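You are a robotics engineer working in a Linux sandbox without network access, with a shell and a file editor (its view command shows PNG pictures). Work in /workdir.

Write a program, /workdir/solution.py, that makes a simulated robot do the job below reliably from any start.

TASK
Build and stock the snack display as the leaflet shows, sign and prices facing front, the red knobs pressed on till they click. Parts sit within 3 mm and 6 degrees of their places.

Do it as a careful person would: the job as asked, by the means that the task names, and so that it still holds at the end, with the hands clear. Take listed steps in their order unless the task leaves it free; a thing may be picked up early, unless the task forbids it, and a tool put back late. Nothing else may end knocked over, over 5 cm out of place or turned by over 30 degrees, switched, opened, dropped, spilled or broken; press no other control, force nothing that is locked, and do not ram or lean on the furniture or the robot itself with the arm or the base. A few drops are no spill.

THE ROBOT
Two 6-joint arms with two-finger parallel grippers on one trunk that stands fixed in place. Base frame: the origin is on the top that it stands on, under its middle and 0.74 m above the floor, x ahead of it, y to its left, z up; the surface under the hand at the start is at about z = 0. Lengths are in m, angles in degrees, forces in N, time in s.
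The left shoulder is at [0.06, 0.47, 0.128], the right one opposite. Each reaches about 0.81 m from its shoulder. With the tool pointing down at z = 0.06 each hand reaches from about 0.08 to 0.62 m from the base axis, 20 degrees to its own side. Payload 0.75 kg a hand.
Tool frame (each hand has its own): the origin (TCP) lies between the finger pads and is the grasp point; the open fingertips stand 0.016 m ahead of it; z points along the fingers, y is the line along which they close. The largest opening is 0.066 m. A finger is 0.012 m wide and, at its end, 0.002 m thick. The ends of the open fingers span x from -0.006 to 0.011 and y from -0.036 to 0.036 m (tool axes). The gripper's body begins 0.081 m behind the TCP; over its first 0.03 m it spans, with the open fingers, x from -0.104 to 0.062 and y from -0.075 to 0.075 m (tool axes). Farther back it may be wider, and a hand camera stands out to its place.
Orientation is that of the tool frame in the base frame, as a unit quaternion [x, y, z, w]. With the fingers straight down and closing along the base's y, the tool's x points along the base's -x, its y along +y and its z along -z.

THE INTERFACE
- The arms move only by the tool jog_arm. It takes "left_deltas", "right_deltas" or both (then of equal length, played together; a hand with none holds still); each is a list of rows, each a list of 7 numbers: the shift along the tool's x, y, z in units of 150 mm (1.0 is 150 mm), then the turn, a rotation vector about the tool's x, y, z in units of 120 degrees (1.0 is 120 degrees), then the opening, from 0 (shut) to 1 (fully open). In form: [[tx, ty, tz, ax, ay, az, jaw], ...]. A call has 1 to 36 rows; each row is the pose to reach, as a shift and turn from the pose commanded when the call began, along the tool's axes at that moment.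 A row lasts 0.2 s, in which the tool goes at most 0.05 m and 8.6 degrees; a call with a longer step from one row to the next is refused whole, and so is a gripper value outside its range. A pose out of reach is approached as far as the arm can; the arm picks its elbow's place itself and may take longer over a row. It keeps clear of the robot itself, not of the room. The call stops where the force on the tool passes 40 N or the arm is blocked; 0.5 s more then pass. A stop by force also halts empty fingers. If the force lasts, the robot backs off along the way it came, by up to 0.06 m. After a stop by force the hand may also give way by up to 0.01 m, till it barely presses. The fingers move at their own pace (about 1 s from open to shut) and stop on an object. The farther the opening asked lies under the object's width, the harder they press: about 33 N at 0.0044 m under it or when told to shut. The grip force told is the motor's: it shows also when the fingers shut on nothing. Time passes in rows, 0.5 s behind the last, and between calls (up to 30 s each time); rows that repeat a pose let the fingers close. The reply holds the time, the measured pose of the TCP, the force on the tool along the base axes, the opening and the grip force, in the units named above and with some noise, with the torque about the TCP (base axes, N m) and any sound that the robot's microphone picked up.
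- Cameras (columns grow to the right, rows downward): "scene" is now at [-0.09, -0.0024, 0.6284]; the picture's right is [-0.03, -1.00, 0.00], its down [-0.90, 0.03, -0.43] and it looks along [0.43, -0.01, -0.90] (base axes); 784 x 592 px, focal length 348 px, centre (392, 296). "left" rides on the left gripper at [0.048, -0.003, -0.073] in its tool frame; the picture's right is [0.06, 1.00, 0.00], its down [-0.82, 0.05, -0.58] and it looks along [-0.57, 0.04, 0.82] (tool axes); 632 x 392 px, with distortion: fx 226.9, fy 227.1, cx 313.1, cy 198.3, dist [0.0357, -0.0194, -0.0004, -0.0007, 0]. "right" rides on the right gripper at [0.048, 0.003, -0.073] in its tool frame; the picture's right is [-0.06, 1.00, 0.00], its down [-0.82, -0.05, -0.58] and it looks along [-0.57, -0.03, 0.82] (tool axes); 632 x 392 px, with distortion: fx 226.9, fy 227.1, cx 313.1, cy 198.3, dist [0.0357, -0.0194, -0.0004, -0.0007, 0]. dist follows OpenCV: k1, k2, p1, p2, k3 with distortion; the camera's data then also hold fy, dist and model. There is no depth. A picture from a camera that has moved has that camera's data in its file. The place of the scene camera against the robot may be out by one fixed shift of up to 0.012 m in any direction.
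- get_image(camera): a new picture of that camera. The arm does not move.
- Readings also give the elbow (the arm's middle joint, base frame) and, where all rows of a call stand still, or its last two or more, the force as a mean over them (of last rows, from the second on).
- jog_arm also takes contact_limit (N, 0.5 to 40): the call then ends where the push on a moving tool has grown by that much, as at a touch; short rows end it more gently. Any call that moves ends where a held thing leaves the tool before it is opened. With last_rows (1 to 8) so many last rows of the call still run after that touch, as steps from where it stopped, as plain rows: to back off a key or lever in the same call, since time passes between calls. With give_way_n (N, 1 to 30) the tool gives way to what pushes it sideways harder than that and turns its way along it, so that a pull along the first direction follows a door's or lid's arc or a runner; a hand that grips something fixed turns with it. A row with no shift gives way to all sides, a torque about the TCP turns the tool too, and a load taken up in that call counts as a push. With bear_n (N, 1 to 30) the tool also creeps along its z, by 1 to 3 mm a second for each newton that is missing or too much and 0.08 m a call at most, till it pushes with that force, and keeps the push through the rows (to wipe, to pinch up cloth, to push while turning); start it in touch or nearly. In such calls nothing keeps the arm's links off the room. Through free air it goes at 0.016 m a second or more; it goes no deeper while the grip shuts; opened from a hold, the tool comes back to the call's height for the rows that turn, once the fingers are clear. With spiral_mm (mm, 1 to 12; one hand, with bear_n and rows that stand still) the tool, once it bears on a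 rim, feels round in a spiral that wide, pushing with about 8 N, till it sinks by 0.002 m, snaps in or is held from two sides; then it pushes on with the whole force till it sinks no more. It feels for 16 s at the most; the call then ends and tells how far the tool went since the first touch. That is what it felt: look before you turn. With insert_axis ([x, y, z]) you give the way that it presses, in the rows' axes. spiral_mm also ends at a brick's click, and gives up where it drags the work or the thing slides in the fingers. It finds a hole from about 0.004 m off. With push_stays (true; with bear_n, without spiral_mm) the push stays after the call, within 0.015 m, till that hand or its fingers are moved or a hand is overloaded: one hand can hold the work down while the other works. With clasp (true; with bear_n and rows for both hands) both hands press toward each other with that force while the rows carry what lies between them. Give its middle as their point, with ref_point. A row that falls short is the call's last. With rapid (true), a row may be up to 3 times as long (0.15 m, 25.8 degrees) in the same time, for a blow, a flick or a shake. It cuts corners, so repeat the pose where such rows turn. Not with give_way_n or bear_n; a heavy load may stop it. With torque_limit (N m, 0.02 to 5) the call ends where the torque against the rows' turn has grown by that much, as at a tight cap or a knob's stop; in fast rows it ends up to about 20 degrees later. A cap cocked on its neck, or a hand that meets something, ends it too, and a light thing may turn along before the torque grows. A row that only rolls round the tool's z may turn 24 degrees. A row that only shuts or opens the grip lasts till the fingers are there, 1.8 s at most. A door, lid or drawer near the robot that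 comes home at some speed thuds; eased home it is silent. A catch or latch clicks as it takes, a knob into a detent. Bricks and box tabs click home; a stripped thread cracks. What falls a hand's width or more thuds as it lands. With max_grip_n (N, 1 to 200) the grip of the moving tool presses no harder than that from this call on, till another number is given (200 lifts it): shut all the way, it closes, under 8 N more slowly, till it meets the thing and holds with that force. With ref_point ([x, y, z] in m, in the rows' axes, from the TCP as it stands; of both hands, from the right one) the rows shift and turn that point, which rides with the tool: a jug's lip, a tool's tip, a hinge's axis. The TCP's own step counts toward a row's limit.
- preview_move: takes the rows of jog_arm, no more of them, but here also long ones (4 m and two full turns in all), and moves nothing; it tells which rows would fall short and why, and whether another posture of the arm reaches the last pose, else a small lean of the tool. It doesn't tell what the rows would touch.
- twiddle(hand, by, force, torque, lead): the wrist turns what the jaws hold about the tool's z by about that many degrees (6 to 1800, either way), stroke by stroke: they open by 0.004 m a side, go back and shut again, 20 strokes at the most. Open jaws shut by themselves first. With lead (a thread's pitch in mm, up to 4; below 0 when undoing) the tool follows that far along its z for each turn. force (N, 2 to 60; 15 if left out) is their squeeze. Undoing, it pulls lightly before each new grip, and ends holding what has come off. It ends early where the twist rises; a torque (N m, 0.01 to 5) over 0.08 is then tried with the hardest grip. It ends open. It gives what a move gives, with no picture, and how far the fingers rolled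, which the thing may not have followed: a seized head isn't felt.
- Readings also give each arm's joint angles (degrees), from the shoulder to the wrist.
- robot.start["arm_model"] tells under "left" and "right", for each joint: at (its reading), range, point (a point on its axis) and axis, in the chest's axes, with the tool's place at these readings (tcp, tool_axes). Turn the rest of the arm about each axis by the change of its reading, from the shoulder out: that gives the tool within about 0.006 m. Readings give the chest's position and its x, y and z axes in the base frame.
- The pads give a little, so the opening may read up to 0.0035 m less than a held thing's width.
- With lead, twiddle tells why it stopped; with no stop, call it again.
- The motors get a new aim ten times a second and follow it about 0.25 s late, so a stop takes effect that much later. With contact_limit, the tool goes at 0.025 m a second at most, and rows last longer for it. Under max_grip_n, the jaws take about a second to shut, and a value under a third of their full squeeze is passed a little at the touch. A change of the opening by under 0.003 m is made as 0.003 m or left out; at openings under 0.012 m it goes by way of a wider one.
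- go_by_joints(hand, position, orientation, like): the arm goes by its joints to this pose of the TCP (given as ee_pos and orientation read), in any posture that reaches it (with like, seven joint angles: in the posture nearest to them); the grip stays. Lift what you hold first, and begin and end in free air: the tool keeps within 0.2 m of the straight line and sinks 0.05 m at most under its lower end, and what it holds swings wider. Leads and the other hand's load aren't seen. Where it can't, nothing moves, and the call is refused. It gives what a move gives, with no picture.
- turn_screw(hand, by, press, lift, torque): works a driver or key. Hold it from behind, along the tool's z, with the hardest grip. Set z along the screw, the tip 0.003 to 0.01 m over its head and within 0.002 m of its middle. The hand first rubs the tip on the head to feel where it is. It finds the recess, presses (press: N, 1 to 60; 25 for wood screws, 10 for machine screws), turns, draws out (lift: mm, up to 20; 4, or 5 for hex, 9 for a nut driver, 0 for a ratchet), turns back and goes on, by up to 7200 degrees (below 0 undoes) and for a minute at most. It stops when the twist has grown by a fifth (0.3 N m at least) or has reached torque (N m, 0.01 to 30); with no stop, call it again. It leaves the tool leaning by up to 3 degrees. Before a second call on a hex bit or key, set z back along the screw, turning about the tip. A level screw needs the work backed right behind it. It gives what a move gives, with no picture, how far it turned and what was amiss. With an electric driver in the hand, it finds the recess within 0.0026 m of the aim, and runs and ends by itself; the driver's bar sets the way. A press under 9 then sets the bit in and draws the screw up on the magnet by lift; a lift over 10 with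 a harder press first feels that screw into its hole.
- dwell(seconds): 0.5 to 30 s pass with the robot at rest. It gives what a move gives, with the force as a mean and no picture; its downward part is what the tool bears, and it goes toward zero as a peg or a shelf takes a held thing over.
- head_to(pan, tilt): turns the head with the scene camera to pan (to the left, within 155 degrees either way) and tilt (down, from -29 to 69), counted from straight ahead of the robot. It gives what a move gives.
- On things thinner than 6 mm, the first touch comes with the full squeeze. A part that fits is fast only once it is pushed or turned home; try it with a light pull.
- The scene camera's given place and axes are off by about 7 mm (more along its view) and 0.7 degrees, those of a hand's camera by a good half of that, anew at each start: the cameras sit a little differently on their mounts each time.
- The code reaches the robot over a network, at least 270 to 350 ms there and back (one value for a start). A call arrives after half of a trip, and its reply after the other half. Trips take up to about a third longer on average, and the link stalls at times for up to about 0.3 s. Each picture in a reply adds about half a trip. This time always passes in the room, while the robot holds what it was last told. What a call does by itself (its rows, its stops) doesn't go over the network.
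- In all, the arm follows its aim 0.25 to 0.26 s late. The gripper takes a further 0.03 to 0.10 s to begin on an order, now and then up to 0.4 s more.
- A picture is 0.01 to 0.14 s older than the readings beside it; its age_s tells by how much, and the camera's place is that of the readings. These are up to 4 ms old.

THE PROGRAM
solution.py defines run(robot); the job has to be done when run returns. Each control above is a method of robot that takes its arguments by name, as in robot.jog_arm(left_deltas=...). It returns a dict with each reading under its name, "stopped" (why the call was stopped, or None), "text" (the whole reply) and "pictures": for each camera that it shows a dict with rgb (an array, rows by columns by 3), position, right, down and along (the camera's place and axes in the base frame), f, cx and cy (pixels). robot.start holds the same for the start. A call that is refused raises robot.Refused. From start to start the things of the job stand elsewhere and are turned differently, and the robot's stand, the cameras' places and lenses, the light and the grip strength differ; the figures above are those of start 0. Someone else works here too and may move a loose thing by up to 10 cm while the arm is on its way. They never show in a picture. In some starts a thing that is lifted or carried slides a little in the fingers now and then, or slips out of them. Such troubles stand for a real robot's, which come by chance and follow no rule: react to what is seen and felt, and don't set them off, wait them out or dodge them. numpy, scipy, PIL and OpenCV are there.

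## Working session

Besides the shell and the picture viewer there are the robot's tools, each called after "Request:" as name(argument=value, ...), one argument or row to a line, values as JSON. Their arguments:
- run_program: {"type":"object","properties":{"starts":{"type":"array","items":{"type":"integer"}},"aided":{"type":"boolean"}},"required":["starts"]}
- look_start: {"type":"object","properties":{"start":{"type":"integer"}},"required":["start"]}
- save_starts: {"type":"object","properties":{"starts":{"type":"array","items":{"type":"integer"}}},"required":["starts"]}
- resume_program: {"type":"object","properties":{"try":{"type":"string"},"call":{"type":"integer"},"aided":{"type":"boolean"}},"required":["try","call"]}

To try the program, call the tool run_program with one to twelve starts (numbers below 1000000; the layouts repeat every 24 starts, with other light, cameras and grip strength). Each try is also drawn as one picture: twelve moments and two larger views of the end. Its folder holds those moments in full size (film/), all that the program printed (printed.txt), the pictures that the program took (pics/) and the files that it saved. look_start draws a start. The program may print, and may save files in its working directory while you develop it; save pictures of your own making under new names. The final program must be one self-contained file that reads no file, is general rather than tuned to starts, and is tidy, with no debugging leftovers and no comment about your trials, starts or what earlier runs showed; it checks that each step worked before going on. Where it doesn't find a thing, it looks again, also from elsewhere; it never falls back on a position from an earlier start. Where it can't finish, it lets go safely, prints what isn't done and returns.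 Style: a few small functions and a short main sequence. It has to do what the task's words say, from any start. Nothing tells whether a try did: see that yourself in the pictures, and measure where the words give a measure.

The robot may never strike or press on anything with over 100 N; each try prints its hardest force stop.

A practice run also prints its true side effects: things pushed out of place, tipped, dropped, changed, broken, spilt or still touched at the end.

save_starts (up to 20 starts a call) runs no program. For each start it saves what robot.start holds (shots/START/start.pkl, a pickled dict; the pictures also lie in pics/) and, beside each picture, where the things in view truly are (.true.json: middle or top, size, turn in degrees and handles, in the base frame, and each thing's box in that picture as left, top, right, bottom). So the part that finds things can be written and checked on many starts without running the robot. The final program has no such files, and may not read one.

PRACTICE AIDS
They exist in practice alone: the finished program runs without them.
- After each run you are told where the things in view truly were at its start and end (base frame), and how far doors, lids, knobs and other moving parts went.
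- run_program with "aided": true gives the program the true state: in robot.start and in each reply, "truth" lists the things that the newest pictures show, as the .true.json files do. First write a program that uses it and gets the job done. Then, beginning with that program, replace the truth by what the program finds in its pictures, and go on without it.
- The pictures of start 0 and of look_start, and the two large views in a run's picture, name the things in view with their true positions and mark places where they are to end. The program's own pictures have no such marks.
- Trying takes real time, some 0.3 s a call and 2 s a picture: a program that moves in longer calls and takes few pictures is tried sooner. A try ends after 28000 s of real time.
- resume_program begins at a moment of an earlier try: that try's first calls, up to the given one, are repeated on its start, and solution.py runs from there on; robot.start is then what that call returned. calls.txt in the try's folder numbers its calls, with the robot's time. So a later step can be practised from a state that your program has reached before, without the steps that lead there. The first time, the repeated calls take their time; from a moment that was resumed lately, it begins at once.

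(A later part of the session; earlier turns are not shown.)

```bash
cd /workdir; cat src/a_geometry.py src/b_parts.py
```

```text
"""Builds and stocks the snack display.

All parts are known solids. Their outlines are fitted to the pictures, and one Kalman filter keeps the
poses of the parts together with the errors of the arms and cameras. Every part is then picked, measured
in the fingers, lined up over its seat, let in and checked, in the order of the leaflet.
"""
import itertools

import cv2
import numpy as np
from scipy.spatial.transform import Rotation

MM, DEG = 0.001, np.pi / 180
X, Y, Z = 0, 1, 2
RANDOM = np.random.default_rng(1)


class Trouble(Exception):
    """A step did not work."""


# ---------------------------------------------------------------- poses (4 x 4, also in stacks)

def spin(axis, angle):
    T = np.zeros(np.shape(angle) + (4, 4)) + np.eye(4)
    i, j = (axis + 1) % 3, (axis + 2) % 3
    T[..., i, i] = T[..., j, j] = np.cos(angle)
    T[..., j, i], T[..., i, j] = np.sin(angle), -np.sin(angle)
    return T


def shift(x=0.0, y=0.0, z=0.0):
    p = np.stack(np.broadcast_arrays(x, y, z), -1)
    T = np.zeros(p.shape[:-1] + (4, 4)) + np.eye(4)
    T[..., :3, 3] = p
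    return T


def pose(rotation, position):
    T = shift(*position)
    T[:3, :3] = rotation.as_matrix()
    return T


def inv(T):
    U = T.copy()
    U[..., :3, :3] = np.swapaxes(T[..., :3, :3], -1, -2)
    U[..., :3, 3:] = -U[..., :3, :3] @ T[..., :3, 3:]
    return U


def carry(T, points):
    return points @ np.swapaxes(T[..., :3, :3], -1, -2) + T[..., None, :3, 3]


def motion(step):
    """The pose reached by a shift and a rotation vector."""
    T = shift(*np.moveaxis(step[..., :3], -1, 0))
    T[..., :3, :3] = Rotation.from_rotvec(step[..., 3:]).as_matrix()
    return T


def step_of(T):
    return np.concatenate([T[..., :3, 3], Rotation.from_matrix(T[..., :3, :3]).as_rotvec()], -1)


def adjoint(T):
    """Takes a small motion from the axes of T into the axes that T is given in."""
    R = T[:3, :3]
    return np.block([[R, np.cross(T[:3, 3], R.T).T], [np.zeros((3, 3)), R]])


def norm(v):
    return np.linalg.norm(v, axis=-1)


def unit(v):
    return v / (norm(v)[..., None] + 1e-12)


# ---------------------------------------------------------------- the arms

SIDES = {'left': 1.0, 'right': -1.0}
UPPER_ARM, CRANK, FOREARM, HAND = np.hypot(0.3, 0.06), np.arctan2(0.06, 0.3), 0.3, 0.1998
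JOINT_AXES = (Z, Y, Y, Z, Y, Z)
JOINT_LOW = np.array([-55, -60, 28, -168, 12, -168]) * DEG
JOINT_HIGH = np.array([74.5, 66, 146, 168, 118, 168]) * DEG
OPENING = 0.066


def shoulder(side):
    return np.array([0.06, 0.47 * SIDES[side], 0.128])


def links(side, q):
    """The frames of the six joints and of the tool."""
    offsets = (shoulder(side), (0, 0, 0), (0.06, 0, 0.3), (0, 0, FOREARM), (0, 0, 0), (0, 0, 0))
    frames = [np.eye(4)]
    for k, (offset, axis) in enumerate(zip(offsets, JOINT_AXES)):
        frames.append(frames[-1] @ shift(*offset) @ spin(axis, q[..., k] * (-SIDES[side] if axis == Z else 1)))
    return frames[1:] + [frames[-1] @ shift(z=HAND)]


def forward(side, q):
    return links(side, q)[-1]


def inverse(side, T):
    """The joint angles for tool poses; not a number beyond the arm's length."""
    wrist = T[..., :3, 3] - HAND * T[..., :3, Z] - shoulder(side)
    heading = np.arctan2(wrist[..., Y], wrist[..., X])
    cosine = (norm(wrist) ** 2 - UPPER_ARM ** 2 - FOREARM ** 2) / (2 * UPPER_ARM * FOREARM)
    elbow = np.arccos(np.where(abs(cosine) <= 1, cosine, np.nan))
    lift = np.arctan2(norm(wrist[..., :2]), wrist[..., Z]) - np.arctan2(FOREARM * np.sin(elbow), UPPER_ARM + FOREARM * cosine)
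    M = spin(Y, -lift - elbow) @ spin(Z, -heading) @ T
    mirror = -SIDES[side]
    return np.stack([mirror * heading, lift - CRANK, elbow + CRANK, mirror * np.arctan2(M[..., Y, Z], M[..., X, Z]),
                     np.arccos(np.clip(M[..., Z, Z], -1, 1)), mirror * np.arctan2(M[..., Z, Y], -M[..., Z, X])], -1)


def joint_motions(side, q):
    """Column k: the motion, in base axes, of all that joint k carries."""
    return np.stack([adjoint(frame)[:, 3 + axis] * (-SIDES[side] if axis == Z else 1)
                     for frame, axis in zip(links(side, q), JOINT_AXES)], 1)


def within_limits(q):
    return np.all((q > JOINT_LOW) & (q < JOINT_HIGH), -1)


# ---------------------------------------------------------------- the parts (mm; origin under the middle, front towards -y)

def disc(radius, x=0, y=0, corners=24):
    angles = np.arange(corners) * 2 * np.pi / corners
    return np.c_[x + radius * np.cos(angles), y + radius * np.sin(angles)]


def rect(width, depth, x=0, y=0, radius=0):
    corners = np.array([[1, 1], [-1, 1], [-1, -1], [1, -1]]) * [width / 2 - radius, depth / 2 - radius] + [x, y]
    if not radius:
        return corners
    return np.vstack([c + disc(radius, corners=16)[np.arange(4 * k, 4 * k + 5) % 16] for k, c in enumerate(corners)])


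def prism(ring, low, high):
    return [(ring, low), (ring, high)]


def lathe(profile, x=0, y=0):
    return [(disc(radius, x, y, 24 if profile[0][0] > 5 else 12), z) for radius, z in profile]


def ball(radius, top):
    return lathe([(radius * np.cos(a), top - radius + radius * np.sin(a)) for a in np.r_[-60:76:15, 87] * DEG])


def block(width, depth, low, high, x=0, y=0, radius=0):
    """A box with rounded upright edges: middle, half sizes, radius."""
    return np.array([x, y, (low + high) / 2, width / 2, depth / 2, (high - low) / 2, radius]) * MM


def post(radius, low, high, x=0, y=0):
    return block(2 * radius, 2 * radius, low, high, x, y, radius)


def faces_of(rings):
    """The corners of a convex solid, ring by ring, and the outward normals under, between and over the rings."""
    corners = np.array([np.c_[ring, np.full(len(ring), z)] for ring, z in rings]) * MM
    along = np.roll(corners, -1, 1) - corners
    cap = np.tile([0.0, 0.0, 1.0], (1, corners.shape[1], 1))
    return corners, np.concatenate([-cap, unit(np.cross(along[:-1] + along[1:], corners[1:] - corners[:-1])), cap])


class Shape:
    """Convex solids and the rims of holes, as points along their edges; blocks stand in for them in collisions."""

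    def __init__(self, solids, rims=(), blocks=(), turns=2, tan=()):
        self.blocks, self.turns, self.planes, self.hulls = np.array(blocks), turns, [], []
        edges, painted = [], []
        for k, rings in enumerate(solids):
            corners, normals = faces_of(rings)
            sides = normals[1:-1]
            for edge in ((corners, np.roll(corners, -1, 1), normals[:-1], normals[1:]),
                         (corners[:-1], corners[1:], sides, np.roll(sides, 1, 1))):
                edges.append(np.stack(edge, -2).reshape(-1, 4, 3))
                painted += [k not in tan] * len(edges[-1])
            flat = normals.reshape(-1, 3)
            self.planes.append(np.unique(np.c_[flat, (flat @ corners.reshape(-1, 3).T).max(1)].round(6), axis=0))
            self.hulls.append(corners.reshape(-1, 3))
        for ring, z in rims:
            corners, normals = faces_of(prism(ring, z, z + 1))
            edges.append(np.stack([corners[0], np.roll(corners[0], -1, 0), normals[-1], normals[-1]], 1))
            painted += [False] * len(ring)
        self.sample(np.vstack(edges), np.array(painted))
        self.corners = np.vstack(self.hulls)
        self.middle = (self.corners.min(0) + self.corners.max(0)) / 2

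    def sample(self, edges, painted):
        span = edges[:, 1] - edges[:, 0]
        counts = np.ceil(norm(span) / (1.5 * MM)).astype(int)
        k = np.repeat(np.arange(len(edges)), counts)
        share = np.concatenate([(np.arange(n) + 0.5) / n for n in counts])
        self.points, self.steps = edges[k, 0] + share[:, None] * span[k], span[k] / counts[k, None]
        self.normals, self.painted = edges[k, 2:], painted[k]
        bend = (self.normals[:, 0] * self.normals[:, 1]).sum(1)
        self.sharp = (bend < 0.6) | ((bend > 0.9999) & (self.normals[:, 0, Z] > 0.9999))


PLATE, SOCKET, MAST_X, MAST_Y, PEG_X, FRONT_ROW, REAR_ROW, TAG_ROW, PITCH = 20, 14, 98, 78, 108, -36, 24, -82, 66
PEGS = [(s * PEG_X, y) for s in (-1, 1) for y in (FRONT_ROW, REAR_ROW)]
COLUMNS = {'pink': -PITCH, 'green': 0, 'blue': PITCH}
SHAPES = {
    'plinth': Shape([prism(rect(260, 204, radius=8), 0, PLATE)] + [lathe([(4, PLATE), (4, 31.5), (2.4, 36)], *at) for at in PEGS],
                    [(disc(12.5, s * MAST_X, MAST_Y), PLATE) for s in (-1, 1)] + [(rect(37, 15, x, TAG_ROW), PLATE) for x in COLUMNS.values()],
                    [block(260, 204, 0, PLATE)] + [post(4, PLATE, 36, *at) for at in PEGS], turns=1, tan=range(1, 5)),
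    'mast': Shape([lathe([(12, 0), (12, 28)]), lathe([(9, 28), (9, 143)]), lathe([(6, 143), (6, 206), (5, 208)])], (),
                  [post(12, 0, 28), post(9, 28, 143), post(6, 143, 208)], turns=0),
    'header': Shape([prism(disc(11, s * MAST_X), 0, 55) for s in (-1, 1)] + [prism(rect(180, 6), 0, 55)],
                    [(disc(6.5, s * MAST_X), 55) for s in (-1, 1)],
                    [post(11, 0, 55, s * MAST_X) for s in (-1, 1)] + [block(180, 6, 0, 55)]),
    'knob': Shape([lathe([(10.5, 0), (10.5, 10)]), ball(13.5, 32)], (), [post(13.5, 0, 32)], turns=0),
    'riser': Shape([lathe([(14, 0), (14, 40)]), lathe([(4, 40), (4, 50), (2.4, 54)])], (), [post(14, 0, 40), post(4, 40, 54)], turns=0),
    'shelf': Shape([prism(rect(240, 40, radius=4), 0, 24)],
                   [(disc(4.4, s * PEG_X, corners=12), 24) for s in (-1, 1)] + [(rect(53, 27, x), 24) for x in COLUMNS.values()],
                   [block(240, 40, 0, 24)]),
    'bag': Shape([[(rect(52, depth), z) for depth, z in ((26, 0), (26, 40), (19.3, 56), (3.3, 71.4))], prism(rect(52, 3.3), 71.4, 80)], (),
                 [block(52, 26, 0, 50), block(52, 21, 50, 62), block(52, 12, 62, 71), block(52, 4, 71, 80)]),
    'tag': Shape([prism(rect(36, 14), 0, 32)], (), [block(36, 14, 0, 32)]),
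}
KIT = ([('plinth', 'black')] + [('header', 'yellow')] + 2 * [('shelf', 'white')] + [('bag', c) for c in COLUMNS for _ in (0, 1)]
       + [('tag', c) for c in COLUMNS] + 2 * [('knob', 'red')] + 2 * [('mast', 'tan')] + 2 * [('riser', 'tan')])


def fingers(width):
    """The two fingers in the tool's axes."""
    sections = ((-24.2, 23.3, 6.6, 28, -50), (0.1, 10.3, 0, 2, 15.7))
    return Shape([[(rect(b - a, outer - inner, (a + b) / 2, s * (width / MM + inner + outer) / 2), z) for a, b, inner, outer, z in sections]
                  for s in (-1, 1)], blocks=[block(20, 20, -50, 16)])
```

```bash
cd /workdir; cat src/c_belief.py src/d_vision.py
```

```text
# ---------------------------------------------------------------- what is believed: one Kalman filter over all frames

class Filter:
    """The covariance of the errors of all frames, each of which owns six or more slots."""

    SIZE = 200

    def __init__(self):
        self.cov, self.frames, self.used = np.zeros((self.SIZE, self.SIZE)), [], 0

    def enrol(self, frame, count):
        self.frames.append(frame)
        self.used += count
        return slice(self.used - count, self.used)

    def update(self, rows, information, pull):
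        """Takes in a measurement of rows @ errors, in information form."""
        spread = self.cov @ rows.T
        gain = spread @ np.linalg.inv(np.eye(len(rows)) + information @ rows @ spread)
        self.cov -= gain @ information @ spread.T
        self.cov = (self.cov + self.cov.T) / 2
        errors = gain @ pull
        for frame in self.frames:
            frame.correct(errors)

    def relation(self, frame, viewer):
        """The pose of frame as seen from viewer, how it depends on the errors, and its covariance."""
        T = frame.pose()
        rows = adjoint(inv(T)) @ (frame.sensitivity() - (viewer.sensitivity() if viewer else 0))
        return inv(viewer.pose()) @ T if viewer else T, rows, rows @ self.cov @ rows.T


def doubt(xy, z, tilt, yaw):
    """A covariance from standard deviations in mm and degrees."""
    return np.diag(np.square([xy * MM, xy * MM, z * MM, tilt * DEG, tilt * DEG, yaw * DEG]))


class Frame:
    """An uncertain pose on a parent frame, or in the room."""

    def __init__(self, belief, parent, local, cov):
        self.belief, self.parent, self.local = belief, parent, local
        self.slots = belief.enrol(self, 6)
        self.loosen(cov)

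    def base(self):
        return self.parent.pose() if self.parent else np.eye(4)

    def inherited(self):
        return self.parent.sensitivity() if self.parent else np.zeros((6, Filter.SIZE))

    def pose(self):
        return self.base() @ self.local

    def sensitivity(self):
        rows = self.inherited()
        rows[:, self.slots] += adjoint(self.pose())
        return rows

    def correct(self, errors):
        self.local = self.local @ motion(errors[self.slots])

    def loosen(self, cov, axes=None):
        """Adds doubt, given along the frame's own axes or along those of a pose in the room."""
        A = np.eye(6) if axes is None else adjoint(inv(self.pose()) @ axes)
        self.belief.cov[self.slots, self.slots] += A @ cov @ A.T

    def fade(self, share):
        self.belief.cov[self.slots] *= share
        self.belief.cov[:, self.slots] *= share

    def reset(self, parent, local, cov, axes=None):
        self.parent, self.local = parent, local
        self.fade(0)
        self.loosen(cov, axes)

    def attach(self, parent):
        """Lets the frame ride on another parent from now on."""
        local, rows, _ = self.belief.relation(self, parent)
        change = np.eye(Filter.SIZE)
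        change[self.slots] = rows
        self.belief.cov = change @ self.belief.cov @ change.T
        self.parent, self.local = parent, local

    def pin(self, viewer, target, cov):
        """Takes in that the frame stands at the target pose on viewer, within cov."""
        T, rows, _ = self.belief.relation(self, viewer)
        information = np.linalg.inv(cov)
        self.belief.update(rows, information, information @ step_of(inv(T) @ target))


class Tool(Frame):
    """The true pose of a hand: each joint is off by a constant and sags with its load; a small rest changes with posture."""

    REST = doubt(0.6, 0.6, 0.2, 0.2)

    def __init__(self, belief, side, q):
        self.side, self.q, self.faults = side, q, np.zeros(12)
        super().__init__(belief, None, np.eye(4), self.REST)
        self.fault_slots = slice(belief.used, belief.used + 12)
        belief.used += 12
        belief.cov[self.fault_slots, self.fault_slots] = np.diag(np.square(np.r_[[1.3] * 6, 0, 0.15, 0.2, 0.5, 0.5, 0] * DEG))

    def influence(self, q):
        frames, motions = links(self.side, q), joint_motions(self.side, q)
        weights = [(6, frames[2]), (6, frames[4]), (5, frames[5] @ shift(z=0.1))]
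        load = sum(newtons * np.r_[0, 0, -1, np.cross(T[:3, 3], [0, 0, -1])] @ motions * (np.arange(6) < carriers)
                   for (newtons, T), carriers in zip(weights, (2, 3, 6)))
        return np.c_[np.eye(6), np.diag(load)]

    def offsets(self, q):
        return self.influence(q) @ self.faults

    def base(self):
        return forward(self.side, self.q + self.offsets(self.q))

    def inherited(self):
        rows = np.zeros((6, Filter.SIZE))
        rows[:, self.fault_slots] = joint_motions(self.side, self.q) @ self.influence(self.q)
        return rows

    def correct(self, errors):
        super().correct(errors)
        self.faults = self.faults + errors[self.fault_slots]

    def move_to(self, q):
        share = np.exp(-norm(q - self.q) / (50 * DEG))
        self.q, self.local = q, motion(share * step_of(self.local))
        self.fade(share)
        self.loosen((1 - share ** 2) * self.REST)

    def reading_for(self, T):
        """The joint readings at which the hand truly stands at T."""
        q = inverse(self.side, T @ inv(self.local))
        return q - self.offsets(q - self.offsets(q))


class Part(Frame):
    def __init__(self, belief, kind, colour):
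        super().__init__(belief, None, np.eye(4), np.zeros((6, 6)))
        self.kind, self.colour, self.shape = kind, colour, SHAPES[kind]
        self.known, self.seated, self.print_votes = False, False, 0.0

    def __str__(self):
        return f'{self.colour} {self.kind}' if self.colour in COLUMNS else self.kind

    def middle(self):
        return carry(self.pose(), self.shape.middle[None])[0]

    def stand(self, T, xy, yaw):
        """Puts the part on the table, with doubt only about where and how turned."""
        self.known, self.seated, self.parent, self.local = True, False, None, T
        self.reset(None, T, doubt(xy, 0.2, 0.15, yaw), shift(*self.middle()))


# ---------------------------------------------------------------- pictures, and the fit of an outline to them

TABLE_RGB, TABLE_HUE = np.array([178, 130, 85], np.float32), 51
# Each colour as ramps (rises from, to; falls from, to) over hue in degrees, chroma and log brightness.
ANY = (-1e4, -1e3, 1e3, 1e4)
TINTS = {
    'pink': ((-60, -45, -10, 0), (0.25, 0.5, 1.4, 1.7), ANY),
    'red': ((-12, -4, 18, 30), (0.65, 1.0, 8, 9), ANY),
    'yellow': ((60, 68, 92, 100), (0.6, 0.9, 8, 9), ANY),
    'green': ((100, 112, 155, 170), (0.25, 0.45, 8, 9), ANY),
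    'blue': ((180, 195, 245, 260), (0.1, 0.3, 8, 9), ANY),
    'white': (ANY, (-2, -1, 0.16, 0.26), (4.65, 4.95, 8, 9)),
    'black': (ANY, (-2, -1, 0.16, 0.28), (0, 1, 4.8, 5.1)),
    'tan': ((54, 60, 78, 88), (0.18, 0.3, 0.75, 1.0), (4.0, 4.4, 8, 9)),
    'table': ((28, 38, 54, 59), (0.2, 0.3, 0.65, 0.8), (3.9, 4.3, 8, 9)),
}


def ramp(values, a, b, c, d):
    return np.clip(np.minimum((values - a) / (b - a), (d - values) / (d - c)), 0, 1)


def hue_chroma_light(rgb):
    log = np.log(rgb + 8)
    a, b = log[..., 0] - log[..., 1] - 0.02, log[..., 1] - log[..., 2] - 0.05
    return (np.arctan2(b, a) / DEG + 90) % 360 - 90, np.hypot(a, b), log.max(-1)


def wooden(rgb, around, leeway):
    hue, chroma, light = hue_chroma_light(rgb)
    return (abs(hue - around) < leeway) & (abs(chroma - 0.46) < 0.22) & (light > 4.3)


def table_hue(rgb):
    """The hue of the table near each pixel, which drifts with the light."""
    hue, around = hue_chroma_light(rgb)[0], TABLE_HUE
    for leeway in (13, 8, 7):
        wood = wooden(rgb, around, leeway).astype(np.float32)
        around = (cv2.GaussianBlur(wood * hue, (0, 0), 8) + 0.02 * TABLE_HUE) / (cv2.GaussianBlur(wood, (0, 0), 8) + 0.02)
    return around


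def lookup(image, pixels):
    """Interpolates an image at a table of pixels."""
    pixels = pixels.astype(np.float32)
    return cv2.remap(image, pixels[..., 0], pixels[..., 1], cv2.INTER_LINEAR, borderMode=cv2.BORDER_REPLICATE)


def pose_of_picture(data):
    return pose(Rotation.from_matrix(np.array([data['right'], data['down'], data['along']]).T), data['position'])


class Picture:
    """An undistorted picture, balanced so that the table has its usual colour."""

    def __init__(self, data, camera):
        self.camera, self.focal, self.centre = camera, data['f'], np.array([data['cx'], data['cy']])
        rgb = data['rgb']
        if 'dist' in data:
            lens, plain = (np.array([[self.focal, 0, data['cx']], [0, fy, data['cy']], [0, 0, 1]]) for fy in (data['fy'], self.focal))
            maps = cv2.initUndistortRectifyMap(lens, np.array(data['dist']), None, plain, rgb.shape[1::-1], cv2.CV_32FC1)
            rgb = cv2.remap(rgb, *maps, cv2.INTER_CUBIC, borderMode=cv2.BORDER_REPLICATE)
        rgb = cv2.GaussianBlur(rgb.astype(np.float32), (0, 0), 0.7)
        small = cv2.resize(rgb, None, fx=0.25, fy=0.25, interpolation=cv2.INTER_AREA)
        for leeway in (18, 9):
            wood = wooden(small * camera.gain, TABLE_HUE, leeway) & (small[..., 0] < 245)
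            if wood.mean() > 0.12:
                camera.gain = TABLE_RGB / np.median(small[wood], 0)
        self.rgb, self.size = rgb * camera.gain, np.array(rgb.shape[1::-1])
        hue, chroma, light = hue_chroma_light(cv2.GaussianBlur(self.rgb, (0, 0), 0.7))
        drift = cv2.resize(table_hue(small * camera.gain), tuple(self.size)) - TABLE_HUE
        self.colours = hue - drift * (abs(hue - 60) < 30), chroma, light
        ray = unit(TABLE_RGB)
        self.vivid = 2 * self.rgb - (self.rgb @ ray)[..., None] * ray
        self.covered, self.cache = np.zeros(rgb.shape[:2], np.uint8), {}

    def tint(self, colour):
        """How much each pixel looks like the colour."""
        if colour not in self.cache:
            self.cache[colour] = np.prod([ramp(v, *r) for v, r in zip(self.colours, TINTS[colour])], 0).astype(np.float32)
        return self.cache[colour]

    def softened(self, colour, scale):
        if (colour, scale) not in self.cache:
            self.cache[colour, scale] = cv2.GaussianBlur(np.dstack([self.vivid, self.tint(colour)]), (0, 0), 0.5 * scale)
        return self.cache[colour, scale]

    def project(self, points):
        return self.centre + self.focal * points[..., :2] / np.maximum(points[..., 2:], 0.01)

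    def shows(self, pixels, border=5):
        inside = np.all((pixels > border) & (pixels < self.size - 1 - border), -1)
        column, row = np.moveaxis(np.where(inside[..., None], pixels, 0).round().astype(int), -1, 0)
        return inside & (self.covered[row, column] == 0)


def contrast(a, b):
    """Colour difference, as it would be in good light."""
    return norm(a - b) * 200 / (70 + (a + b).sum(-1) / 6)


def behind(planes, eye, points, margin):
    """Which points a convex solid, grown by margin, hides from the eye."""
    slope = (points - eye) @ planes[:, :3].T + 1e-12
    share = (planes[:, 3] + margin - planes[:, :3] @ eye) / slope
    return np.where(slope < 0, share, 0).max(1).clip(0) < np.where(slope > 0, share, 1).min(1).clip(None, 1)


class Outline:
    """The points of a shape's edges that a picture can show, with their pixels and outward normals."""

    def __init__(self, picture, shape, M, screens=(), gap=3.0):
        eye = inv(M)[:3, 3]
        facing = (shape.normals * (eye - shape.points)[:, None]).sum(-1) > 0
        rim = facing[:, 0] != facing[:, 1]
        k = np.nonzero(rim | (facing.all(1) & shape.sharp))[0]
        seen = carry(M, shape.points[k])
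        along = picture.project(seen + shape.steps[k] @ M[:3, :3].T) - picture.project(seen)
        walked = np.floor(np.cumsum(np.minimum(norm(along) / gap, 1)))
        keep = (np.diff(walked, prepend=0) > 0) & (seen[:, Z] > 0.02)
        k, seen, along = k[keep], seen[keep], along[keep]
        keep = np.ones(len(k), bool)
        for planes in shape.planes:
            keep &= ~behind(planes, eye, shape.points[k], -0.2 * MM)
        self.whole = max(keep.sum(), 1)
        keep &= picture.shows(picture.project(seen))
        for planes, N, margin in screens:
            keep[keep] = ~behind(planes, N[:3, 3], carry(N, seen[keep]), margin)
        k, seen, along = k[keep], seen[keep], along[keep]
        self.points, self.pixels, self.outer = shape.points[k], picture.project(seen), rim[k] & shape.painted[k]
        across = unit(along)[:, ::-1] * [1, -1]
        outward = picture.project(seen + MM * shape.normals[k].sum(1) @ M[:3, :3].T) - self.pixels
        self.normals = across * np.where((across * outward).sum(1) < 0, -1, 1)[:, None]
        ray = np.c_[self.normals, -(self.normals * seen[:, :2]).sum(1) / seen[:, Z]] * picture.focal / seen[:, 2:] @ M[:3, :3]
        self.slopes = np.c_[ray, np.cross(self.points, ray)]
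        if not shape.turns:
            self.slopes[:, 5] = 0

    def __len__(self):
        return len(self.points)


def agreement(picture, colour, outline, poses, scale):
    """For each pose, how well the outline lies on edges that have the part's colour inside."""
    pixels = picture.project(carry(poses, outline.points))
    inner, outer = (lookup(picture.softened(colour, scale), pixels + s * (scale + 0.4) * outline.normals) for s in (-1, 1))
    edge = contrast(inner[..., :3], outer[..., :3])
    edge /= edge + 30
    marks = np.where(outline.outer, edge * (0.3 + 0.7 * inner[..., 3]) + 0.6 * (inner[..., 3] - outer[..., 3]), 0.8 * edge)
    return np.where(picture.shows(pixels, 2), marks, 0.25).mean(-1)


def search(picture, shape, colour, M, cov, screens, draws=500):
    """Narrows a cloud of poses, drawn from the doubt about M, down on the best agreement; returns the step from M."""
    values, vectors = np.linalg.eigh(cov)
    root = vectors * np.sqrt(values.clip(0))
    mean, spread = np.zeros(6), np.eye(6) * 2.0
    for _ in range(7):
        outline = Outline(picture, shape, M @ motion(root @ mean), screens, 4.0)
        if len(outline) < 8:
            break
        scatter = np.median(norm(outline.slopes @ root @ np.linalg.cholesky(spread)))
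        if scatter < 0.6:
            break
        cloud = RANDOM.multivariate_normal(mean, spread, draws, method='cholesky')
        thickness = picture.focal * 2 * np.median(shape.blocks[:, 3:5].min(1)) / carry(M, shape.middle[None])[0, Z]
        scale = int(2 ** np.clip(np.round(np.log2(min(scatter / 2.5, thickness / 4))), 0, 3))
        marks = agreement(picture, colour, outline, M @ motion(cloud @ root.T), scale) - 0.004 * (cloud ** 2).sum(1)
        best = cloud[np.argsort(-marks)[:draws // 25]]
        weights = np.linspace(1, 0.1, len(best)) ** 2
        mean = np.average(best, 0, weights)
        spread = 1.3 * np.cov(best.T, aweights=weights) + 0.06 * spread
    return root @ mean


def nearest_edges(picture, outline, reach):
    """How far along its normal each outline point finds an edge, and how clear that is."""
    offsets = np.arange(-reach - 1.5, reach + 1.6, 0.5)
    lines = outline.pixels[:, None] + offsets[:, None] * outline.normals[:, None]
    beside = (outline.normals[:, ::-1] * [1, -1])[:, None]
    profile = sum(lookup(picture.vivid, lines + k * beside) for k in (-1, 0, 1)) / 3
    rise = norm(profile[:, 4:] - profile[:, :-4])
    before, here, after = rise[:, :-2], rise[:, 1:-1], rise[:, 2:]
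    strength = contrast(profile[:, 5:-1], profile[:, 1:-5]) * (here >= before) * (here > after)
    at = np.arange(len(outline)), (strength / (strength + 25) * np.exp(-0.5 * (offsets[3:-3] / (0.6 * reach)) ** 2)).argmax(1)
    between = (before[at] - after[at]) / (before[at] - 2 * here[at] + after[at] - 1e-6)
    return offsets[3:-3][at[1]] + 0.25 * between.clip(-1, 1), ((strength[at] - 5) / 15).clip(0, 1)


class Fit:
    """The pose near M in which a shape's outline matches a picture, and what that tells beyond the prior."""

    NOISE, SWELL, FLOOR = 0.7, 0.3, doubt(0.12, 0.12, 0.08, 0.08)

    def __init__(self, picture, shape, colour, M, cov, screens=(), draws=500):
        self.step = search(picture, shape, colour, M, cov, screens, draws) if draws else np.zeros(6)
        self.quality = self.shown = self.count = 0
        for reach in (4, 3, 2, 2):
            self.outline = outline = Outline(picture, shape, M @ motion(self.step), screens)
            if len(outline) < 8:
                return
            weights = self.settle(outline, *nearest_edges(picture, outline, reach), reach, cov)
        self.pose = M @ motion(self.step)
        self.count, self.shown, self.edges = len(outline), len(outline) / outline.whole, weights.mean()
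        inside = lookup(picture.tint(colour), (outline.pixels - 2 * outline.normals)[None])[0]
        self.paint = inside[outline.outer].mean() if outline.outer.any() else 0.5
        self.quality = self.edges * min(1, 0.3 + self.paint)
        self.surprise = self.step @ np.linalg.solve(cov + np.linalg.inv(self.information + 1e-3 * np.eye(6)), self.step)

    def settle(self, outline, distances, clarity, reach, cov):
        """Robust least squares on the edges; all outer edges may swell together, as blur and glare make them."""
        slopes = np.c_[outline.slopes, outline.outer]
        aims = distances + outline.slopes @ self.step
        swell = 0.0
        for _ in range(5):
            weights = clarity / (1 + ((aims - slopes @ np.r_[self.step, swell]) / (0.45 * reach)) ** 2) ** 2
            H, b = (slopes.T * weights) @ slopes / self.NOISE ** 2, (slopes.T * weights) @ aims / self.NOISE ** 2
            H[6, 6] += self.SWELL ** -2
            information, pull = H[:6, :6] - np.outer(H[6, :6], H[6, :6]) / H[6, 6], b[:6] - H[6, :6] * b[6] / H[6, 6]
            self.step = cov @ np.linalg.solve(np.eye(6) + information @ cov, pull)
            swell = (b[6] - H[6, :6] @ self.step) / H[6, 6]
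        damping = np.linalg.inv(np.eye(6) + information @ self.FLOOR)
        self.information, self.pull = damping @ information, damping @ pull
        return weights
```

```bash
cd /workdir; cat src/e_world.py; cat exp/lib.py exp/det.py exp/fing.py exp/base.py exp/e5.py
```

```text
# ---------------------------------------------------------------- the things in the room, and the survey that finds them

def balls(rows):
    return np.array(rows, float) * MM


PALM_BALLS = balls([(-2, y, -92, 21) for y in (-60, -36, -12, 12, 36, 60)] + [
    (-14, 0, -113, 31), (20, 0, -97, 12), (34, 0, -85, 9), (52, 0, -82, 13), (-74, 0, -112, 29), (-98, 0, -112, 28),
    (-50, 0, -122, 22), (-5, 0, -155, 40), (0, 0, -200, 42)])
FINGER_BALLS = balls([(x, 1, 15, 1) for x in (1, 5, 9.5)] + [(x, 2.9, 8, 2.3) for x in (-1, 4.5, 10)]
                     + [(x, 5, 0, 3.5) for x in (-2.5, 4, 10.5)] + [(x, 7.5, -10, 5) for x in (-5, 3, 11)]
                     + [(x, 10.8, -22, 7) for x in (-7.5, 2, 11.5)] + [(x, 14, -35, 9.5) for x in (-11, 1, 12)]
                     + [(x, 18, z, 13) for x in (-16, 0, 15) for z in (-52, -68)])
BODY_BLOCKS = np.array([post(45, 0, 30), post(32, 0, 700)]
                       + [b for s in (-1, 1) for b in (post(105, 0, 25, 60, s * 470), post(70, 0, 165, 60, s * 470), block(160, 110, 0, 60, -70, s * 470))])
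RESTING = {kind: [np.eye(4)] + [spin(axis, angle * DEG) for axis, angle in others] for kind, others in {
    'plinth': (), 'mast': [(X, 91)], 'header': [(X, 90), (X, -90), (X, 180)], 'knob': [(X, 105)], 'riser': [(X, 90)],
    'shelf': [(X, 90), (X, 180)], 'bag': [(X, 90), (Y, 90)], 'tag': [(X, 90), (X, -90), (X, 180), (Y, 90), (Y, -90)]}.items()}


def finger_frames(width):
    return [shift(y=width / 2), np.diag([1.0, -1, 1, 1]) @ shift(y=width / 2)]


def arm_balls(side, q, width):
    """Middles and radii of balls that hold an arm; the palm's come first, then the fingers', then the links'."""
    frames = links(side, q)
    hand = np.vstack([PALM_BALLS[:, :3]] + [carry(T, FINGER_BALLS[:, :3]) for T in finger_frames(width)])
    forearm, upper = np.outer(np.linspace(0, 0.26, 7), [0, 0, 1]), np.array([[0, 0, 0.08], [0, 0, 0.15], [0, 0, 0.22], [0, 0, 0.29]])
    return (np.concatenate([carry(frames[-1], hand), carry(frames[2], forearm), carry(frames[1], upper)], -2),
            np.r_[PALM_BALLS[:, 3], FINGER_BALLS[:, 3], FINGER_BALLS[:, 3], np.full(11, 0.04)])


def lay(shape, T):
    """Shifts a turned shape so that it rests on the table, its middle over the origin."""
    middle = carry(T, shape.middle[None])[0]
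    return shift(-middle[X], -middle[Y], -carry(T, shape.corners)[:, Z].min()) @ T


class Camera(Frame):
    def __init__(self, belief, parent, local, cov):
        super().__init__(belief, parent, local, cov)
        self.nominal, self.gain = local, np.ones(3, np.float32)


class World:
    def __init__(self, joints, pictures):
        self.belief = belief = Filter()
        self.tools = {side: Tool(belief, side, joints[side]) for side in SIDES}
        self.widths = dict.fromkeys(SIDES, OPENING)
        self.cameras = {side: Camera(belief, tool, inv(tool.pose()) @ pose_of_picture(pictures[side]), doubt(3, 4, 0.4, 0.4))
                        for side, tool in self.tools.items()}
        self.cameras['scene'] = Camera(belief, None, pose_of_picture(pictures['scene']), doubt(8, 10, 0.7, 0.7))
        self.parts = [Part(belief, *entry) for entry in KIT]
        self.plinth, self.leaflet_foot = self.parts[0], None

    def known(self, but=()):
        return [part for part in self.parts if part.known and part not in but]

    def picture(self, name, data):
        camera = self.cameras[name]
        picture = Picture(data, camera)
        if camera.parent:
            camera.parent.move_to(inverse(name, pose_of_picture(data) @ inv(camera.nominal)))
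        else:
            self.cover_robot(picture)
        return picture

    def cover_robot(self, picture):
        """Marks the pixels of the scene picture that the robot may fill."""
        M = inv(picture.camera.pose())
        for side, tool in self.tools.items():
            middles, radii = arm_balls(side, tool.q, self.widths[side])
            for seen, radius in zip(carry(M, middles), radii):
                if seen[Z] > 0.1:
                    cv2.circle(picture.covered, picture.project(seen).astype(int), int(picture.focal * (radius + 0.012) / seen[Z]), 1, -1)
        for x, y, z, dx, dy, dz, radius in np.delete(BODY_BLOCKS, 1, 0):
            corners = faces_of(prism(rect(2 * dx, 2 * dy, x, y, radius) / MM, 0, 2 * dz / MM))[0].reshape(-1, 3)
            cv2.fillConvexPoly(picture.covered, cv2.convexHull(picture.project(carry(M, corners)).astype(np.int32)), 1)

    def screens(self, picture, part):
        """The convex solids that may stand between the camera and a part."""
        C, found = picture.camera.pose(), []
        for other in self.known([part]):
            N = inv(other.pose()) @ C
            if part is None or norm(other.middle() - part.middle()) < 0.4:
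                axes = np.vstack([np.eye(3), -np.eye(3)])
                found += [(np.c_[axes, axes @ b[:3] + np.tile(b[3:6], 2)], N, -0.4 * MM) for b in other.shape.blocks]
        tool = picture.camera.parent
        if tool:
            found += [(planes, picture.camera.local, 1.0 * MM) for planes in fingers(self.widths[tool.side]).planes]
        return found

    def fit(self, picture, part, draws=500):
        M, _, cov = self.belief.relation(part, picture.camera)
        return Fit(picture, part.shape, part.colour, M, cov, self.screens(picture, part), draws)

    def accept(self, picture, part, fit):
        self.belief.update(self.belief.relation(part, picture.camera)[1], fit.information, fit.pull)


def on_table(picture, pixels):
    C = picture.camera.pose()
    rays = np.c_[(pixels - picture.centre) / picture.focal, np.ones(len(pixels))] @ C[:3, :3].T
    return C[:3, 3] - rays * C[Z, 3] / rays[:, 2:]


def find_leaflet(picture):
    """The pixels of the two ends of the leaflet's foot: the near edge of the large white patch beyond the parts."""
    cell = 4 * MM
    grid = np.stack(np.meshgrid(np.arange(0.4, 1.0, cell), np.arange(-0.6, 0.6, cell), [0], indexing='ij'), -1)[:, :, 0]
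    pixels = picture.project(carry(inv(picture.camera.pose()), grid))
    white = lookup(picture.tint('white') + picture.tint('black'), pixels) * picture.shows(pixels) > 0.5
    white = cv2.morphologyEx(white.astype(np.uint8), cv2.MORPH_CLOSE, np.ones((3, 3)))
    _, labels, stats, _ = cv2.connectedComponentsWithStats(cv2.morphologyEx(white, cv2.MORPH_OPEN, np.ones((5, 5))))
    bright = [lookup(picture.tint('white'), pixels)[labels == k].sum() * (stats[k, 1] + stats[k, 3] > 0.45 / cell) for k in range(1, len(stats))]
    if not bright or max(bright) * cell ** 2 < 0.02:
        return None
    hull = cv2.convexHull(grid[labels == 1 + np.argmax(bright)][:, :2].astype(np.float32))[:, 0]
    a, b = min(zip(hull, np.roll(hull, -1, 0)), key=lambda ends: ends[1][Y] - ends[0][Y] + 2 * abs(ends[1][X] - ends[0][X]) + 2 * ends[0][X])
    ends = hull[abs((hull - a) @ (unit(b - a)[::-1] * [1, -1])) < 0.02]
    ends = a + np.outer(np.sort((ends - a) @ unit(b - a))[[0, -1]], unit(b - a))
    return picture.project(carry(inv(picture.camera.pose()), np.c_[ends, [0, 0]]))


def leaflet_block(world):
    """The pose and block that hold the leaning leaflet."""
    left, right = on_table(*world.leaflet_foot)
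    T = shift(*(left + right) / 2) @ spin(Z, np.arctan2(*(right - left)[1::-1])) @ spin(X, -18 * DEG)
    return T, block(norm(right - left) / MM + 30, 150, -5, 325, y=70)


def free_table(world, step):
    """A grid over the table top."""
    grid = np.stack(np.meshgrid(np.arange(-0.08, 0.72, step), np.arange(-0.62, 0.62, step), [0]), -1).reshape(-1, 3)
    if world.leaflet_foot:
        T, b = leaflet_block(world)
        local = carry(inv(T), grid)
        grid = grid[(abs(local[:, X]) > b[3] + 0.2 * local[:, Y]) | (local[:, Y] < -0.012)]
    return grid


def likely_poses(picture, evidence, shape, resting, grid, count):
    """The places and turns on the table in which the shape covers the most evidence."""
    M = inv(picture.camera.pose())
    samples = shape.points[RANDOM.choice(len(shape.points), 60)] * 0.85 + shape.middle * 0.15
    evidence = evidence - 0.8 * cv2.blur(evidence.clip(0), (int(1500 * np.ptp(shape.corners, axis=0)[Y]) + 15,) * 2)
    found = []
    for k, rest in enumerate(resting):
        rest = lay(shape, rest)
        middles = picture.project(carry(M, grid + carry(rest, shape.middle[None])))
        near = lookup(cv2.dilate(cv2.blur(evidence, (3, 3)), np.ones((9, 9))), middles[:len(middles) // 2 * 2].reshape(2, -1, 2)).ravel() > 0.2
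        places = grid[:len(near)][near & picture.shows(middles[:len(near)])]
        places = places[RANDOM.permutation(len(places))[:2500]]
        turns = [0] if not shape.turns and not k else np.arange(0, 360 if k or shape.turns == 1 else 180, 10) * DEG
        for T in spin(Z, turns) @ rest if len(places) else ():
            pixels = picture.project(carry(M, places[:, None] + carry(T, samples)))
            marks = (lookup(evidence, pixels) * picture.shows(pixels)).mean(1)
            found += [(marks[i], shift(*places[i]) @ T) for i in np.argsort(-marks)[:60]]
    chosen = []
    for mark, T in sorted(found, key=lambda entry: -entry[0]):
        if mark < 0.02 or len(chosen) == count:
            break
        if all(norm(carry(T, shape.middle[None]) - carry(U, shape.middle[None])) > 0.018 or norm(step_of(inv(U) @ T)[3:]) > 25 * DEG for U in chosen):
            chosen.append(T)
    return chosen


def erase(image, picture, part):
    for hull in part.shape.hulls:
        ring = cv2.convexHull(picture.project(carry(inv(picture.camera.pose()) @ part.pose(), hull)).round().astype(np.int32))
        cv2.fillConvexPoly(image, ring, 0)
        cv2.polylines(image, [ring], True, 0, 3)


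def detect(world, picture, part, upright=True):
    """Looks for a part anywhere on the table, among the pixels that no known part explains."""
    evidence = picture.tint(part.colour) - picture.tint('table')
    positive = evidence.clip(0)
    for other in world.known():
        erase(positive, picture, other)
    evidence = positive + evidence.clip(None, 0)
    screens, C, fits = world.screens(picture, None), picture.camera.pose(), []
    grid = free_table(world, 0.008 if part.kind == 'plinth' else 0.004)
    for T in likely_poses(picture, evidence, part.shape, RESTING[part.kind][:1 if upright else None], grid, 6):
        A = adjoint(inv(T) @ shift(*carry(T, part.shape.middle[None])[0]))
        fit = Fit(picture, part.shape, part.colour, inv(C) @ T, A @ doubt(4, 1.5, 0.4, 7) @ A.T, screens, 150)
        if fit.count:
            fresh = lookup(positive, (fit.outline.pixels - 2 * fit.outline.normals)[None])[0][fit.outline.outer].mean()
            fits.append((fit.edges * min(1, 1.5 * fresh) * min(1, 0.4 + fit.shown), fit))
    mark, fit = max(fits, key=lambda entry: entry[0], default=(0, None))
    part.mark = mark
    if mark < 0.2:
        return False
    T = C @ fit.pose
    rest = min((lay(part.shape, R) for R in RESTING[part.kind]), key=lambda R: norm(R[Z, :3] - T[Z, :3]))
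    turn = T[:3, :3] @ rest[:3, :3].T
    part.stand(shift(*carry(T, part.shape.middle[None])[0, :2]) @ spin(Z, np.arctan2(turn[Y, X], turn[X, X])) @ rest, 30, 20)
    world.accept(picture, part, retarget(fit, inv(C) @ part.pose()))
    return True


def retarget(fit, M):
    """States a fit's finding relative to another prior pose."""
    fit.pull = fit.pull - fit.information @ (fit.step - step_of(inv(M) @ fit.pose))
    return fit


import json,glob,pickle,time,sys
for f in sorted(glob.glob('/workdir/src/[a-y]_*.py')): exec(compile(open(f).read(),f,'exec'))
np.set_printoptions(suppress=True,linewidth=200,precision=2)
def kind_of(n):
    k='shelf' if 'shelf' in n else 'knob' if 'knob' in n else [k for k in SHAPES if k in n][0]
    return k,{'plinth':'black','header':'yellow','shelf':'white','mast':'tan','riser':'tan','knob':'red'}.get(k,n.split()[0])
def readpose(r,h): return pose(Rotation.from_quat(r[h+'_orientation']),r[h+'_ee_pos'])
def loadpic(f): return dict(json.load(open(f[:-4]+'.json')),rgb=cv2.imread(f)[:,:,::-1].copy())
def truth_of(s):
    T={}
    for c in ('scene','left','right'):
        for t in json.load(open(f'/workdir/shots/{s%24}/pics/000_{c}.true.json'))['things']: T[(t['name'],tuple(t['centre']))]=t
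    return list(T.values())
def overlay(w,p,parts=None,k=1):
    im=cv2.resize(np.clip(p.rgb[:,:,::-1],0,255).astype('u1'),None,fx=k,fy=k,interpolation=cv2.INTER_CUBIC)
    for a in parts or w.known():
        for u in Outline(p,a.shape,inv(p.camera.pose())@a.pose(),w.screens(p,a)).pixels: cv2.circle(im,tuple(np.round((u+.5)*k-.5).astype(int)),0 if k<3 else 1,(255,255,0) if a.colour!='white' else (255,0,0),-1)
    return im
def looks(run):
    L=json.load(open(f'/workdir/runs/{run}/log.json')); F=[f for f in sorted(glob.glob(f'/workdir/runs/{run}/pics/*.png')) if '/000_' not in f]
    return list(zip([e for e in L if e['kind']=='look'],F))
def world_of(s):
    st=pickle.load(open(f'/workdir/shots/{s}/start.pkl','rb')); return World({h:inverse(h,readpose(st,h)) for h in SIDES},st['pictures']),st
def mount(c): x=step_of(inv(c.nominal)@c.local); return np.r_[x[:3]/MM,x[3:]/DEG].round(1)
exec(open('/workdir/exp/lib.py').read())
ims=[]
for s in map(int,sys.argv[1:]):
    st=pickle.load(open(f'/workdir/shots/{s}/start.pkl','rb')); w=World({h:inverse(h,readpose(st,h)) for h in SIDES},st['pictures']); t0=time.time()
    p=w.picture('scene',st['pictures']['scene']); foot=find_leaflet(p)
    if foot is not None: w.leaflet_foot=(p,foot)
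    for a in w.parts: detect(w,p,a)
    o=[]
    for a in w.parts:
        T=[t for t in truth_of(s) if kind_of(t['name'])==(a.kind,a.colour)]
        if not a.known: o.append(f'{a}:MISS({a.mark:.2f})'); continue
        if not T: o.append(f'{a}:?({a.mark:.2f})'); continue
        t=min(T,key=lambda t:norm(a.middle()[:2]-t['centre'][:2])); d=norm(a.middle()[:2]-t['centre'][:2])*1000; y=np.arctan2(a.pose()[1,0],a.pose()[0,0])/DEG-t['yaw']
        y=0 if not a.shape.turns else (y+180)%360-180 if a.shape.turns==1 else (y+90)%180-90
        if d>22 or abs(y)>10 or a.mark<0.45: o.append(f'{a}:{d:.0f}mm,{y:.0f}d({a.mark:.2f})')
    print(s,'%.1fs'%(time.time()-t0),'leaf',None if foot is None else on_table(p,foot)[:,:2].ravel(),*o)
    im=overlay(w,p); im[p.covered>0]//=2
    if foot is not None: cv2.line(im,*[tuple(u.astype(int)) for u in foot],(0,0,255))
    ims.append(im[100:500,60:720])
if len(ims)<=4: cv2.imwrite('/workdir/v/a.jpg',np.vstack([np.hstack(ims[i:i+2]) for i in range(0,len(ims),2)]),[1,90])
exec(open('/workdir/exp/lib.py').read())
ims=[]
for s,h in ((9,'left'),(5,'left'),(2,'right'),(8,'right')):
    w,st=world_of(s); p=w.picture(h,st['pictures'][h]); c=w.cameras[h]
    S=fingers(0.066); M,rows,cov=w.belief.relation(w.tools[h],c); f=Fit(p,S,'black',M,cov)
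    w.belief.update(rows,f.information,f.pull); print(s,h,mount(c),'q %.2f %.2f n %d'%(f.edges,f.paint,f.count),np.sqrt(np.diag(w.belief.cov[c.slots,c.slots]))*[1e3,1e3,1e3,57,57,57])
    im=cv2.resize(np.clip(255*(p.rgb[:,:,::-1].clip(0)/255)**.6,0,255).astype('u1'),None,fx=1.3,fy=1.3)
    for u in f.outline.pixels: cv2.circle(im,tuple(np.round((u+.5)*1.3-.5).astype(int)),1,(255,255,0),-1)
    ims.append(im[130:])
cv2.imwrite('/workdir/v/a.jpg',np.vstack([np.hstack(ims[i:i+2]) for i in range(0,len(ims),2)]),[1,88])
import json, time
import numpy as np
from scipy.spatial.transform import Rotation as Rot

SIDE = {'left': 1.0, 'right': -1.0}
UP, FORE, HAND, BEND = np.hypot(0.3, 0.06), 0.3, 0.1998, np.arctan2(0.06, 0.3)
LOW = np.radians([-175, -104, 2, -175, -105, -175]); HIGH = np.radians([175, 70, 178, 175, 126, 175])

def rx(a): c, s = np.cos(a), np.sin(a); return np.array([[1, 0, 0], [0, c, -s], [0, s, c]])
def ry(a): c, s = np.cos(a), np.sin(a); return np.array([[c, 0, s], [0, 1, 0], [-s, 0, c]])
def rz(a): c, s = np.cos(a), np.sin(a); return np.array([[c, -s, 0], [s, c, 0], [0, 0, 1]])
def pose(R=np.eye(3), p=(0, 0, 0)):
    T = np.eye(4); T[:3, :3] = R; T[:3, 3] = p; return T
def inv(T): return pose(T[:3, :3].T, -T[:3, :3].T @ T[:3, 3])
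def rotvec(R): return Rot.from_matrix(R).as_rotvec()
def rotmat(w): return Rot.from_rotvec(w).as_matrix()

def fk(h, q):
    s = -SIDE[h]
    sh = np.array([0.06, 0.47 * SIDE[h], 0.128])
    R = rz(s * q[0]) @ ry(q[1])
    el = sh + R @ [0.06, 0, 0.3]
    R = R @ ry(q[2])
    wr = el + R[:, 2] * FORE
    R = R @ rz(s * q[3]) @ ry(q[4]) @ rz(s * q[5])
    return pose(R, wr + R[:, 2] * HAND)

def ik(h, T):
    s = -SIDE[h]
    w = T[:3, 3] - HAND * T[:3, 2] - [0.06, 0.47 * SIDE[h], 0.128]
    a = np.arctan2(w[1], w[0]); r = np.hypot(w[0], w[1]); d = np.linalg.norm(w)
    c = (d * d - UP ** 2 - FORE ** 2) / (2 * UP * FORE)
    if abs(c) > 1: return None
    e = np.arccos(c)
    u = np.arctan2(r, w[2]) - np.arctan2(FORE * np.sin(e), UP + FORE * c)
    M = (rz(a) @ ry(u + e)).T @ T[:3, :3]
    return np.array([s * a, u - BEND, e + BEND, s * np.arctan2(M[1, 2], M[0, 2]), np.arccos(np.clip(M[2, 2], -1, 1)), s * np.arctan2(M[2, 1], -M[2, 0])])

DOWN = ry(np.pi)
def tool(p, yaw=0, pitch=0, roll=0):
    return pose(rz(np.radians(yaw)) @ ry(-np.radians(pitch)) @ DOWN @ rz(np.radians(roll)), p)

class Rig:
    def __init__(s, robot):
        s.r = robot; s.last = robot.start; s.log = []; s.n = 0
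        s.cmd = {h: s.read(h) for h in SIDE}; s.jaw = {h: 1.0 for h in SIDE}
    def read(s, h): return pose(Rot.from_quat(s.last[h + '_orientation']).as_matrix(), s.last[h + '_ee_pos'])
    def note(s, **k):
        s.log.append(dict(k, cmd={h: s.cmd[h].tolist() for h in SIDE}, read={a: b for a, b in s.last.items() if a not in ('pictures', 'arm_model')}))
    def move(s, h, T, jaw=None, step=0.03, turn=7, hold=1, **kw):
        if jaw is not None: s.jaw[h] = jaw
        D = inv(s.cmd[h]) @ T; d = D[:3, 3]; w = np.degrees(rotvec(D[:3, :3]))
        n = int(min(36 - hold, max(1, np.ceil(np.linalg.norm(d) / step), np.ceil(np.linalg.norm(w) / turn))))
        rows = [list(d * k / n / 0.15) + list(w * k / n / 120) + [s.jaw[h]] for k in list(range(1, n + 1)) + [n] * hold]
        s.last = s.r.jog_arm(**{h + '_deltas': rows}, **kw); s.cmd[h] = T.copy()
        if s.last['stopped']: print('STOP', s.last['stopped'])
        s.note(kind='move', hand=h)
        return s.last
    def look(s, c, tag=''):
        r = s.r.get_image(camera=c); s.n += 1
        s.note(kind='look', cam=c, tag=tag, truth=r.get('truth'))
        return r['pictures'][c]
    def save(s): json.dump(s.log, open('log.json', 'w'))
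def run(robot):
    g = Rig(robot); rng = np.random.default_rng(int(robot.start['left_ee_pos'][0] * 1e4)); out = []
    def ok(h, T):
        q = ik(h, T)
        return q is not None and q[2] > np.radians(28) and q[4] > 0.3 and np.all(q > LOW + 0.1) and np.all(q < HIGH - 0.1) and abs(q[3]) < 2.2 and abs(q[5]) < 2.4
    for h in SIDE:
        T = g.cmd[h].copy(); T[2, 3] = 0.28
        while not ok(h, T): T[:2, 3] += 0.02 * (np.array([0.06, 0.47 * SIDE[h]]) - T[:2, 3])
        g.move(h, T); g.move(h, tool([0.3, 0.4 * SIDE[h], 0.28]), hold=3)
    t0 = time.time()
    while len(out) < 450:
        h = 'left' if len(out) % 2 else 'right'
        if rng.random() < 0.75: p = [rng.uniform(-0.05, 0.28), SIDE[h] * rng.uniform(-0.12, 0.25), rng.choice([rng.uniform(0.02, 0.1), rng.uniform(0.1, 0.33)])]
        else: p = [rng.uniform(-0.05, 0.3), SIDE[h] * rng.uniform(0.2, 0.52), rng.uniform(0.02, 0.2)]
        T = tool(p, rng.uniform(-180, 180), rng.choice([0, rng.uniform(0, 55)]), rng.choice([0, 180]))
        if not ok(h, T): continue
        a, b = ik(h, g.cmd[h]), ik(h, T); rows = []
        for k in range(1, 21):
            D = inv(g.cmd[h]) @ fk(h, a + (b - a) * k / 20); rows.append(list(D[:3, 3] / 0.15) + list(np.degrees(rotvec(D[:3, :3])) / 120) + [1])
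        try: r = robot.preview_move(**{h + '_deltas': rows}); txt = r['text']
        except robot.Refused as e: txt = 'REFUSED ' + str(e)
        out.append(dict(h=h, a=a.tolist(), b=b.tolist(), text=txt))
    json.dump(out, open('prev.json', 'w')); print(time.time() - t0)
```

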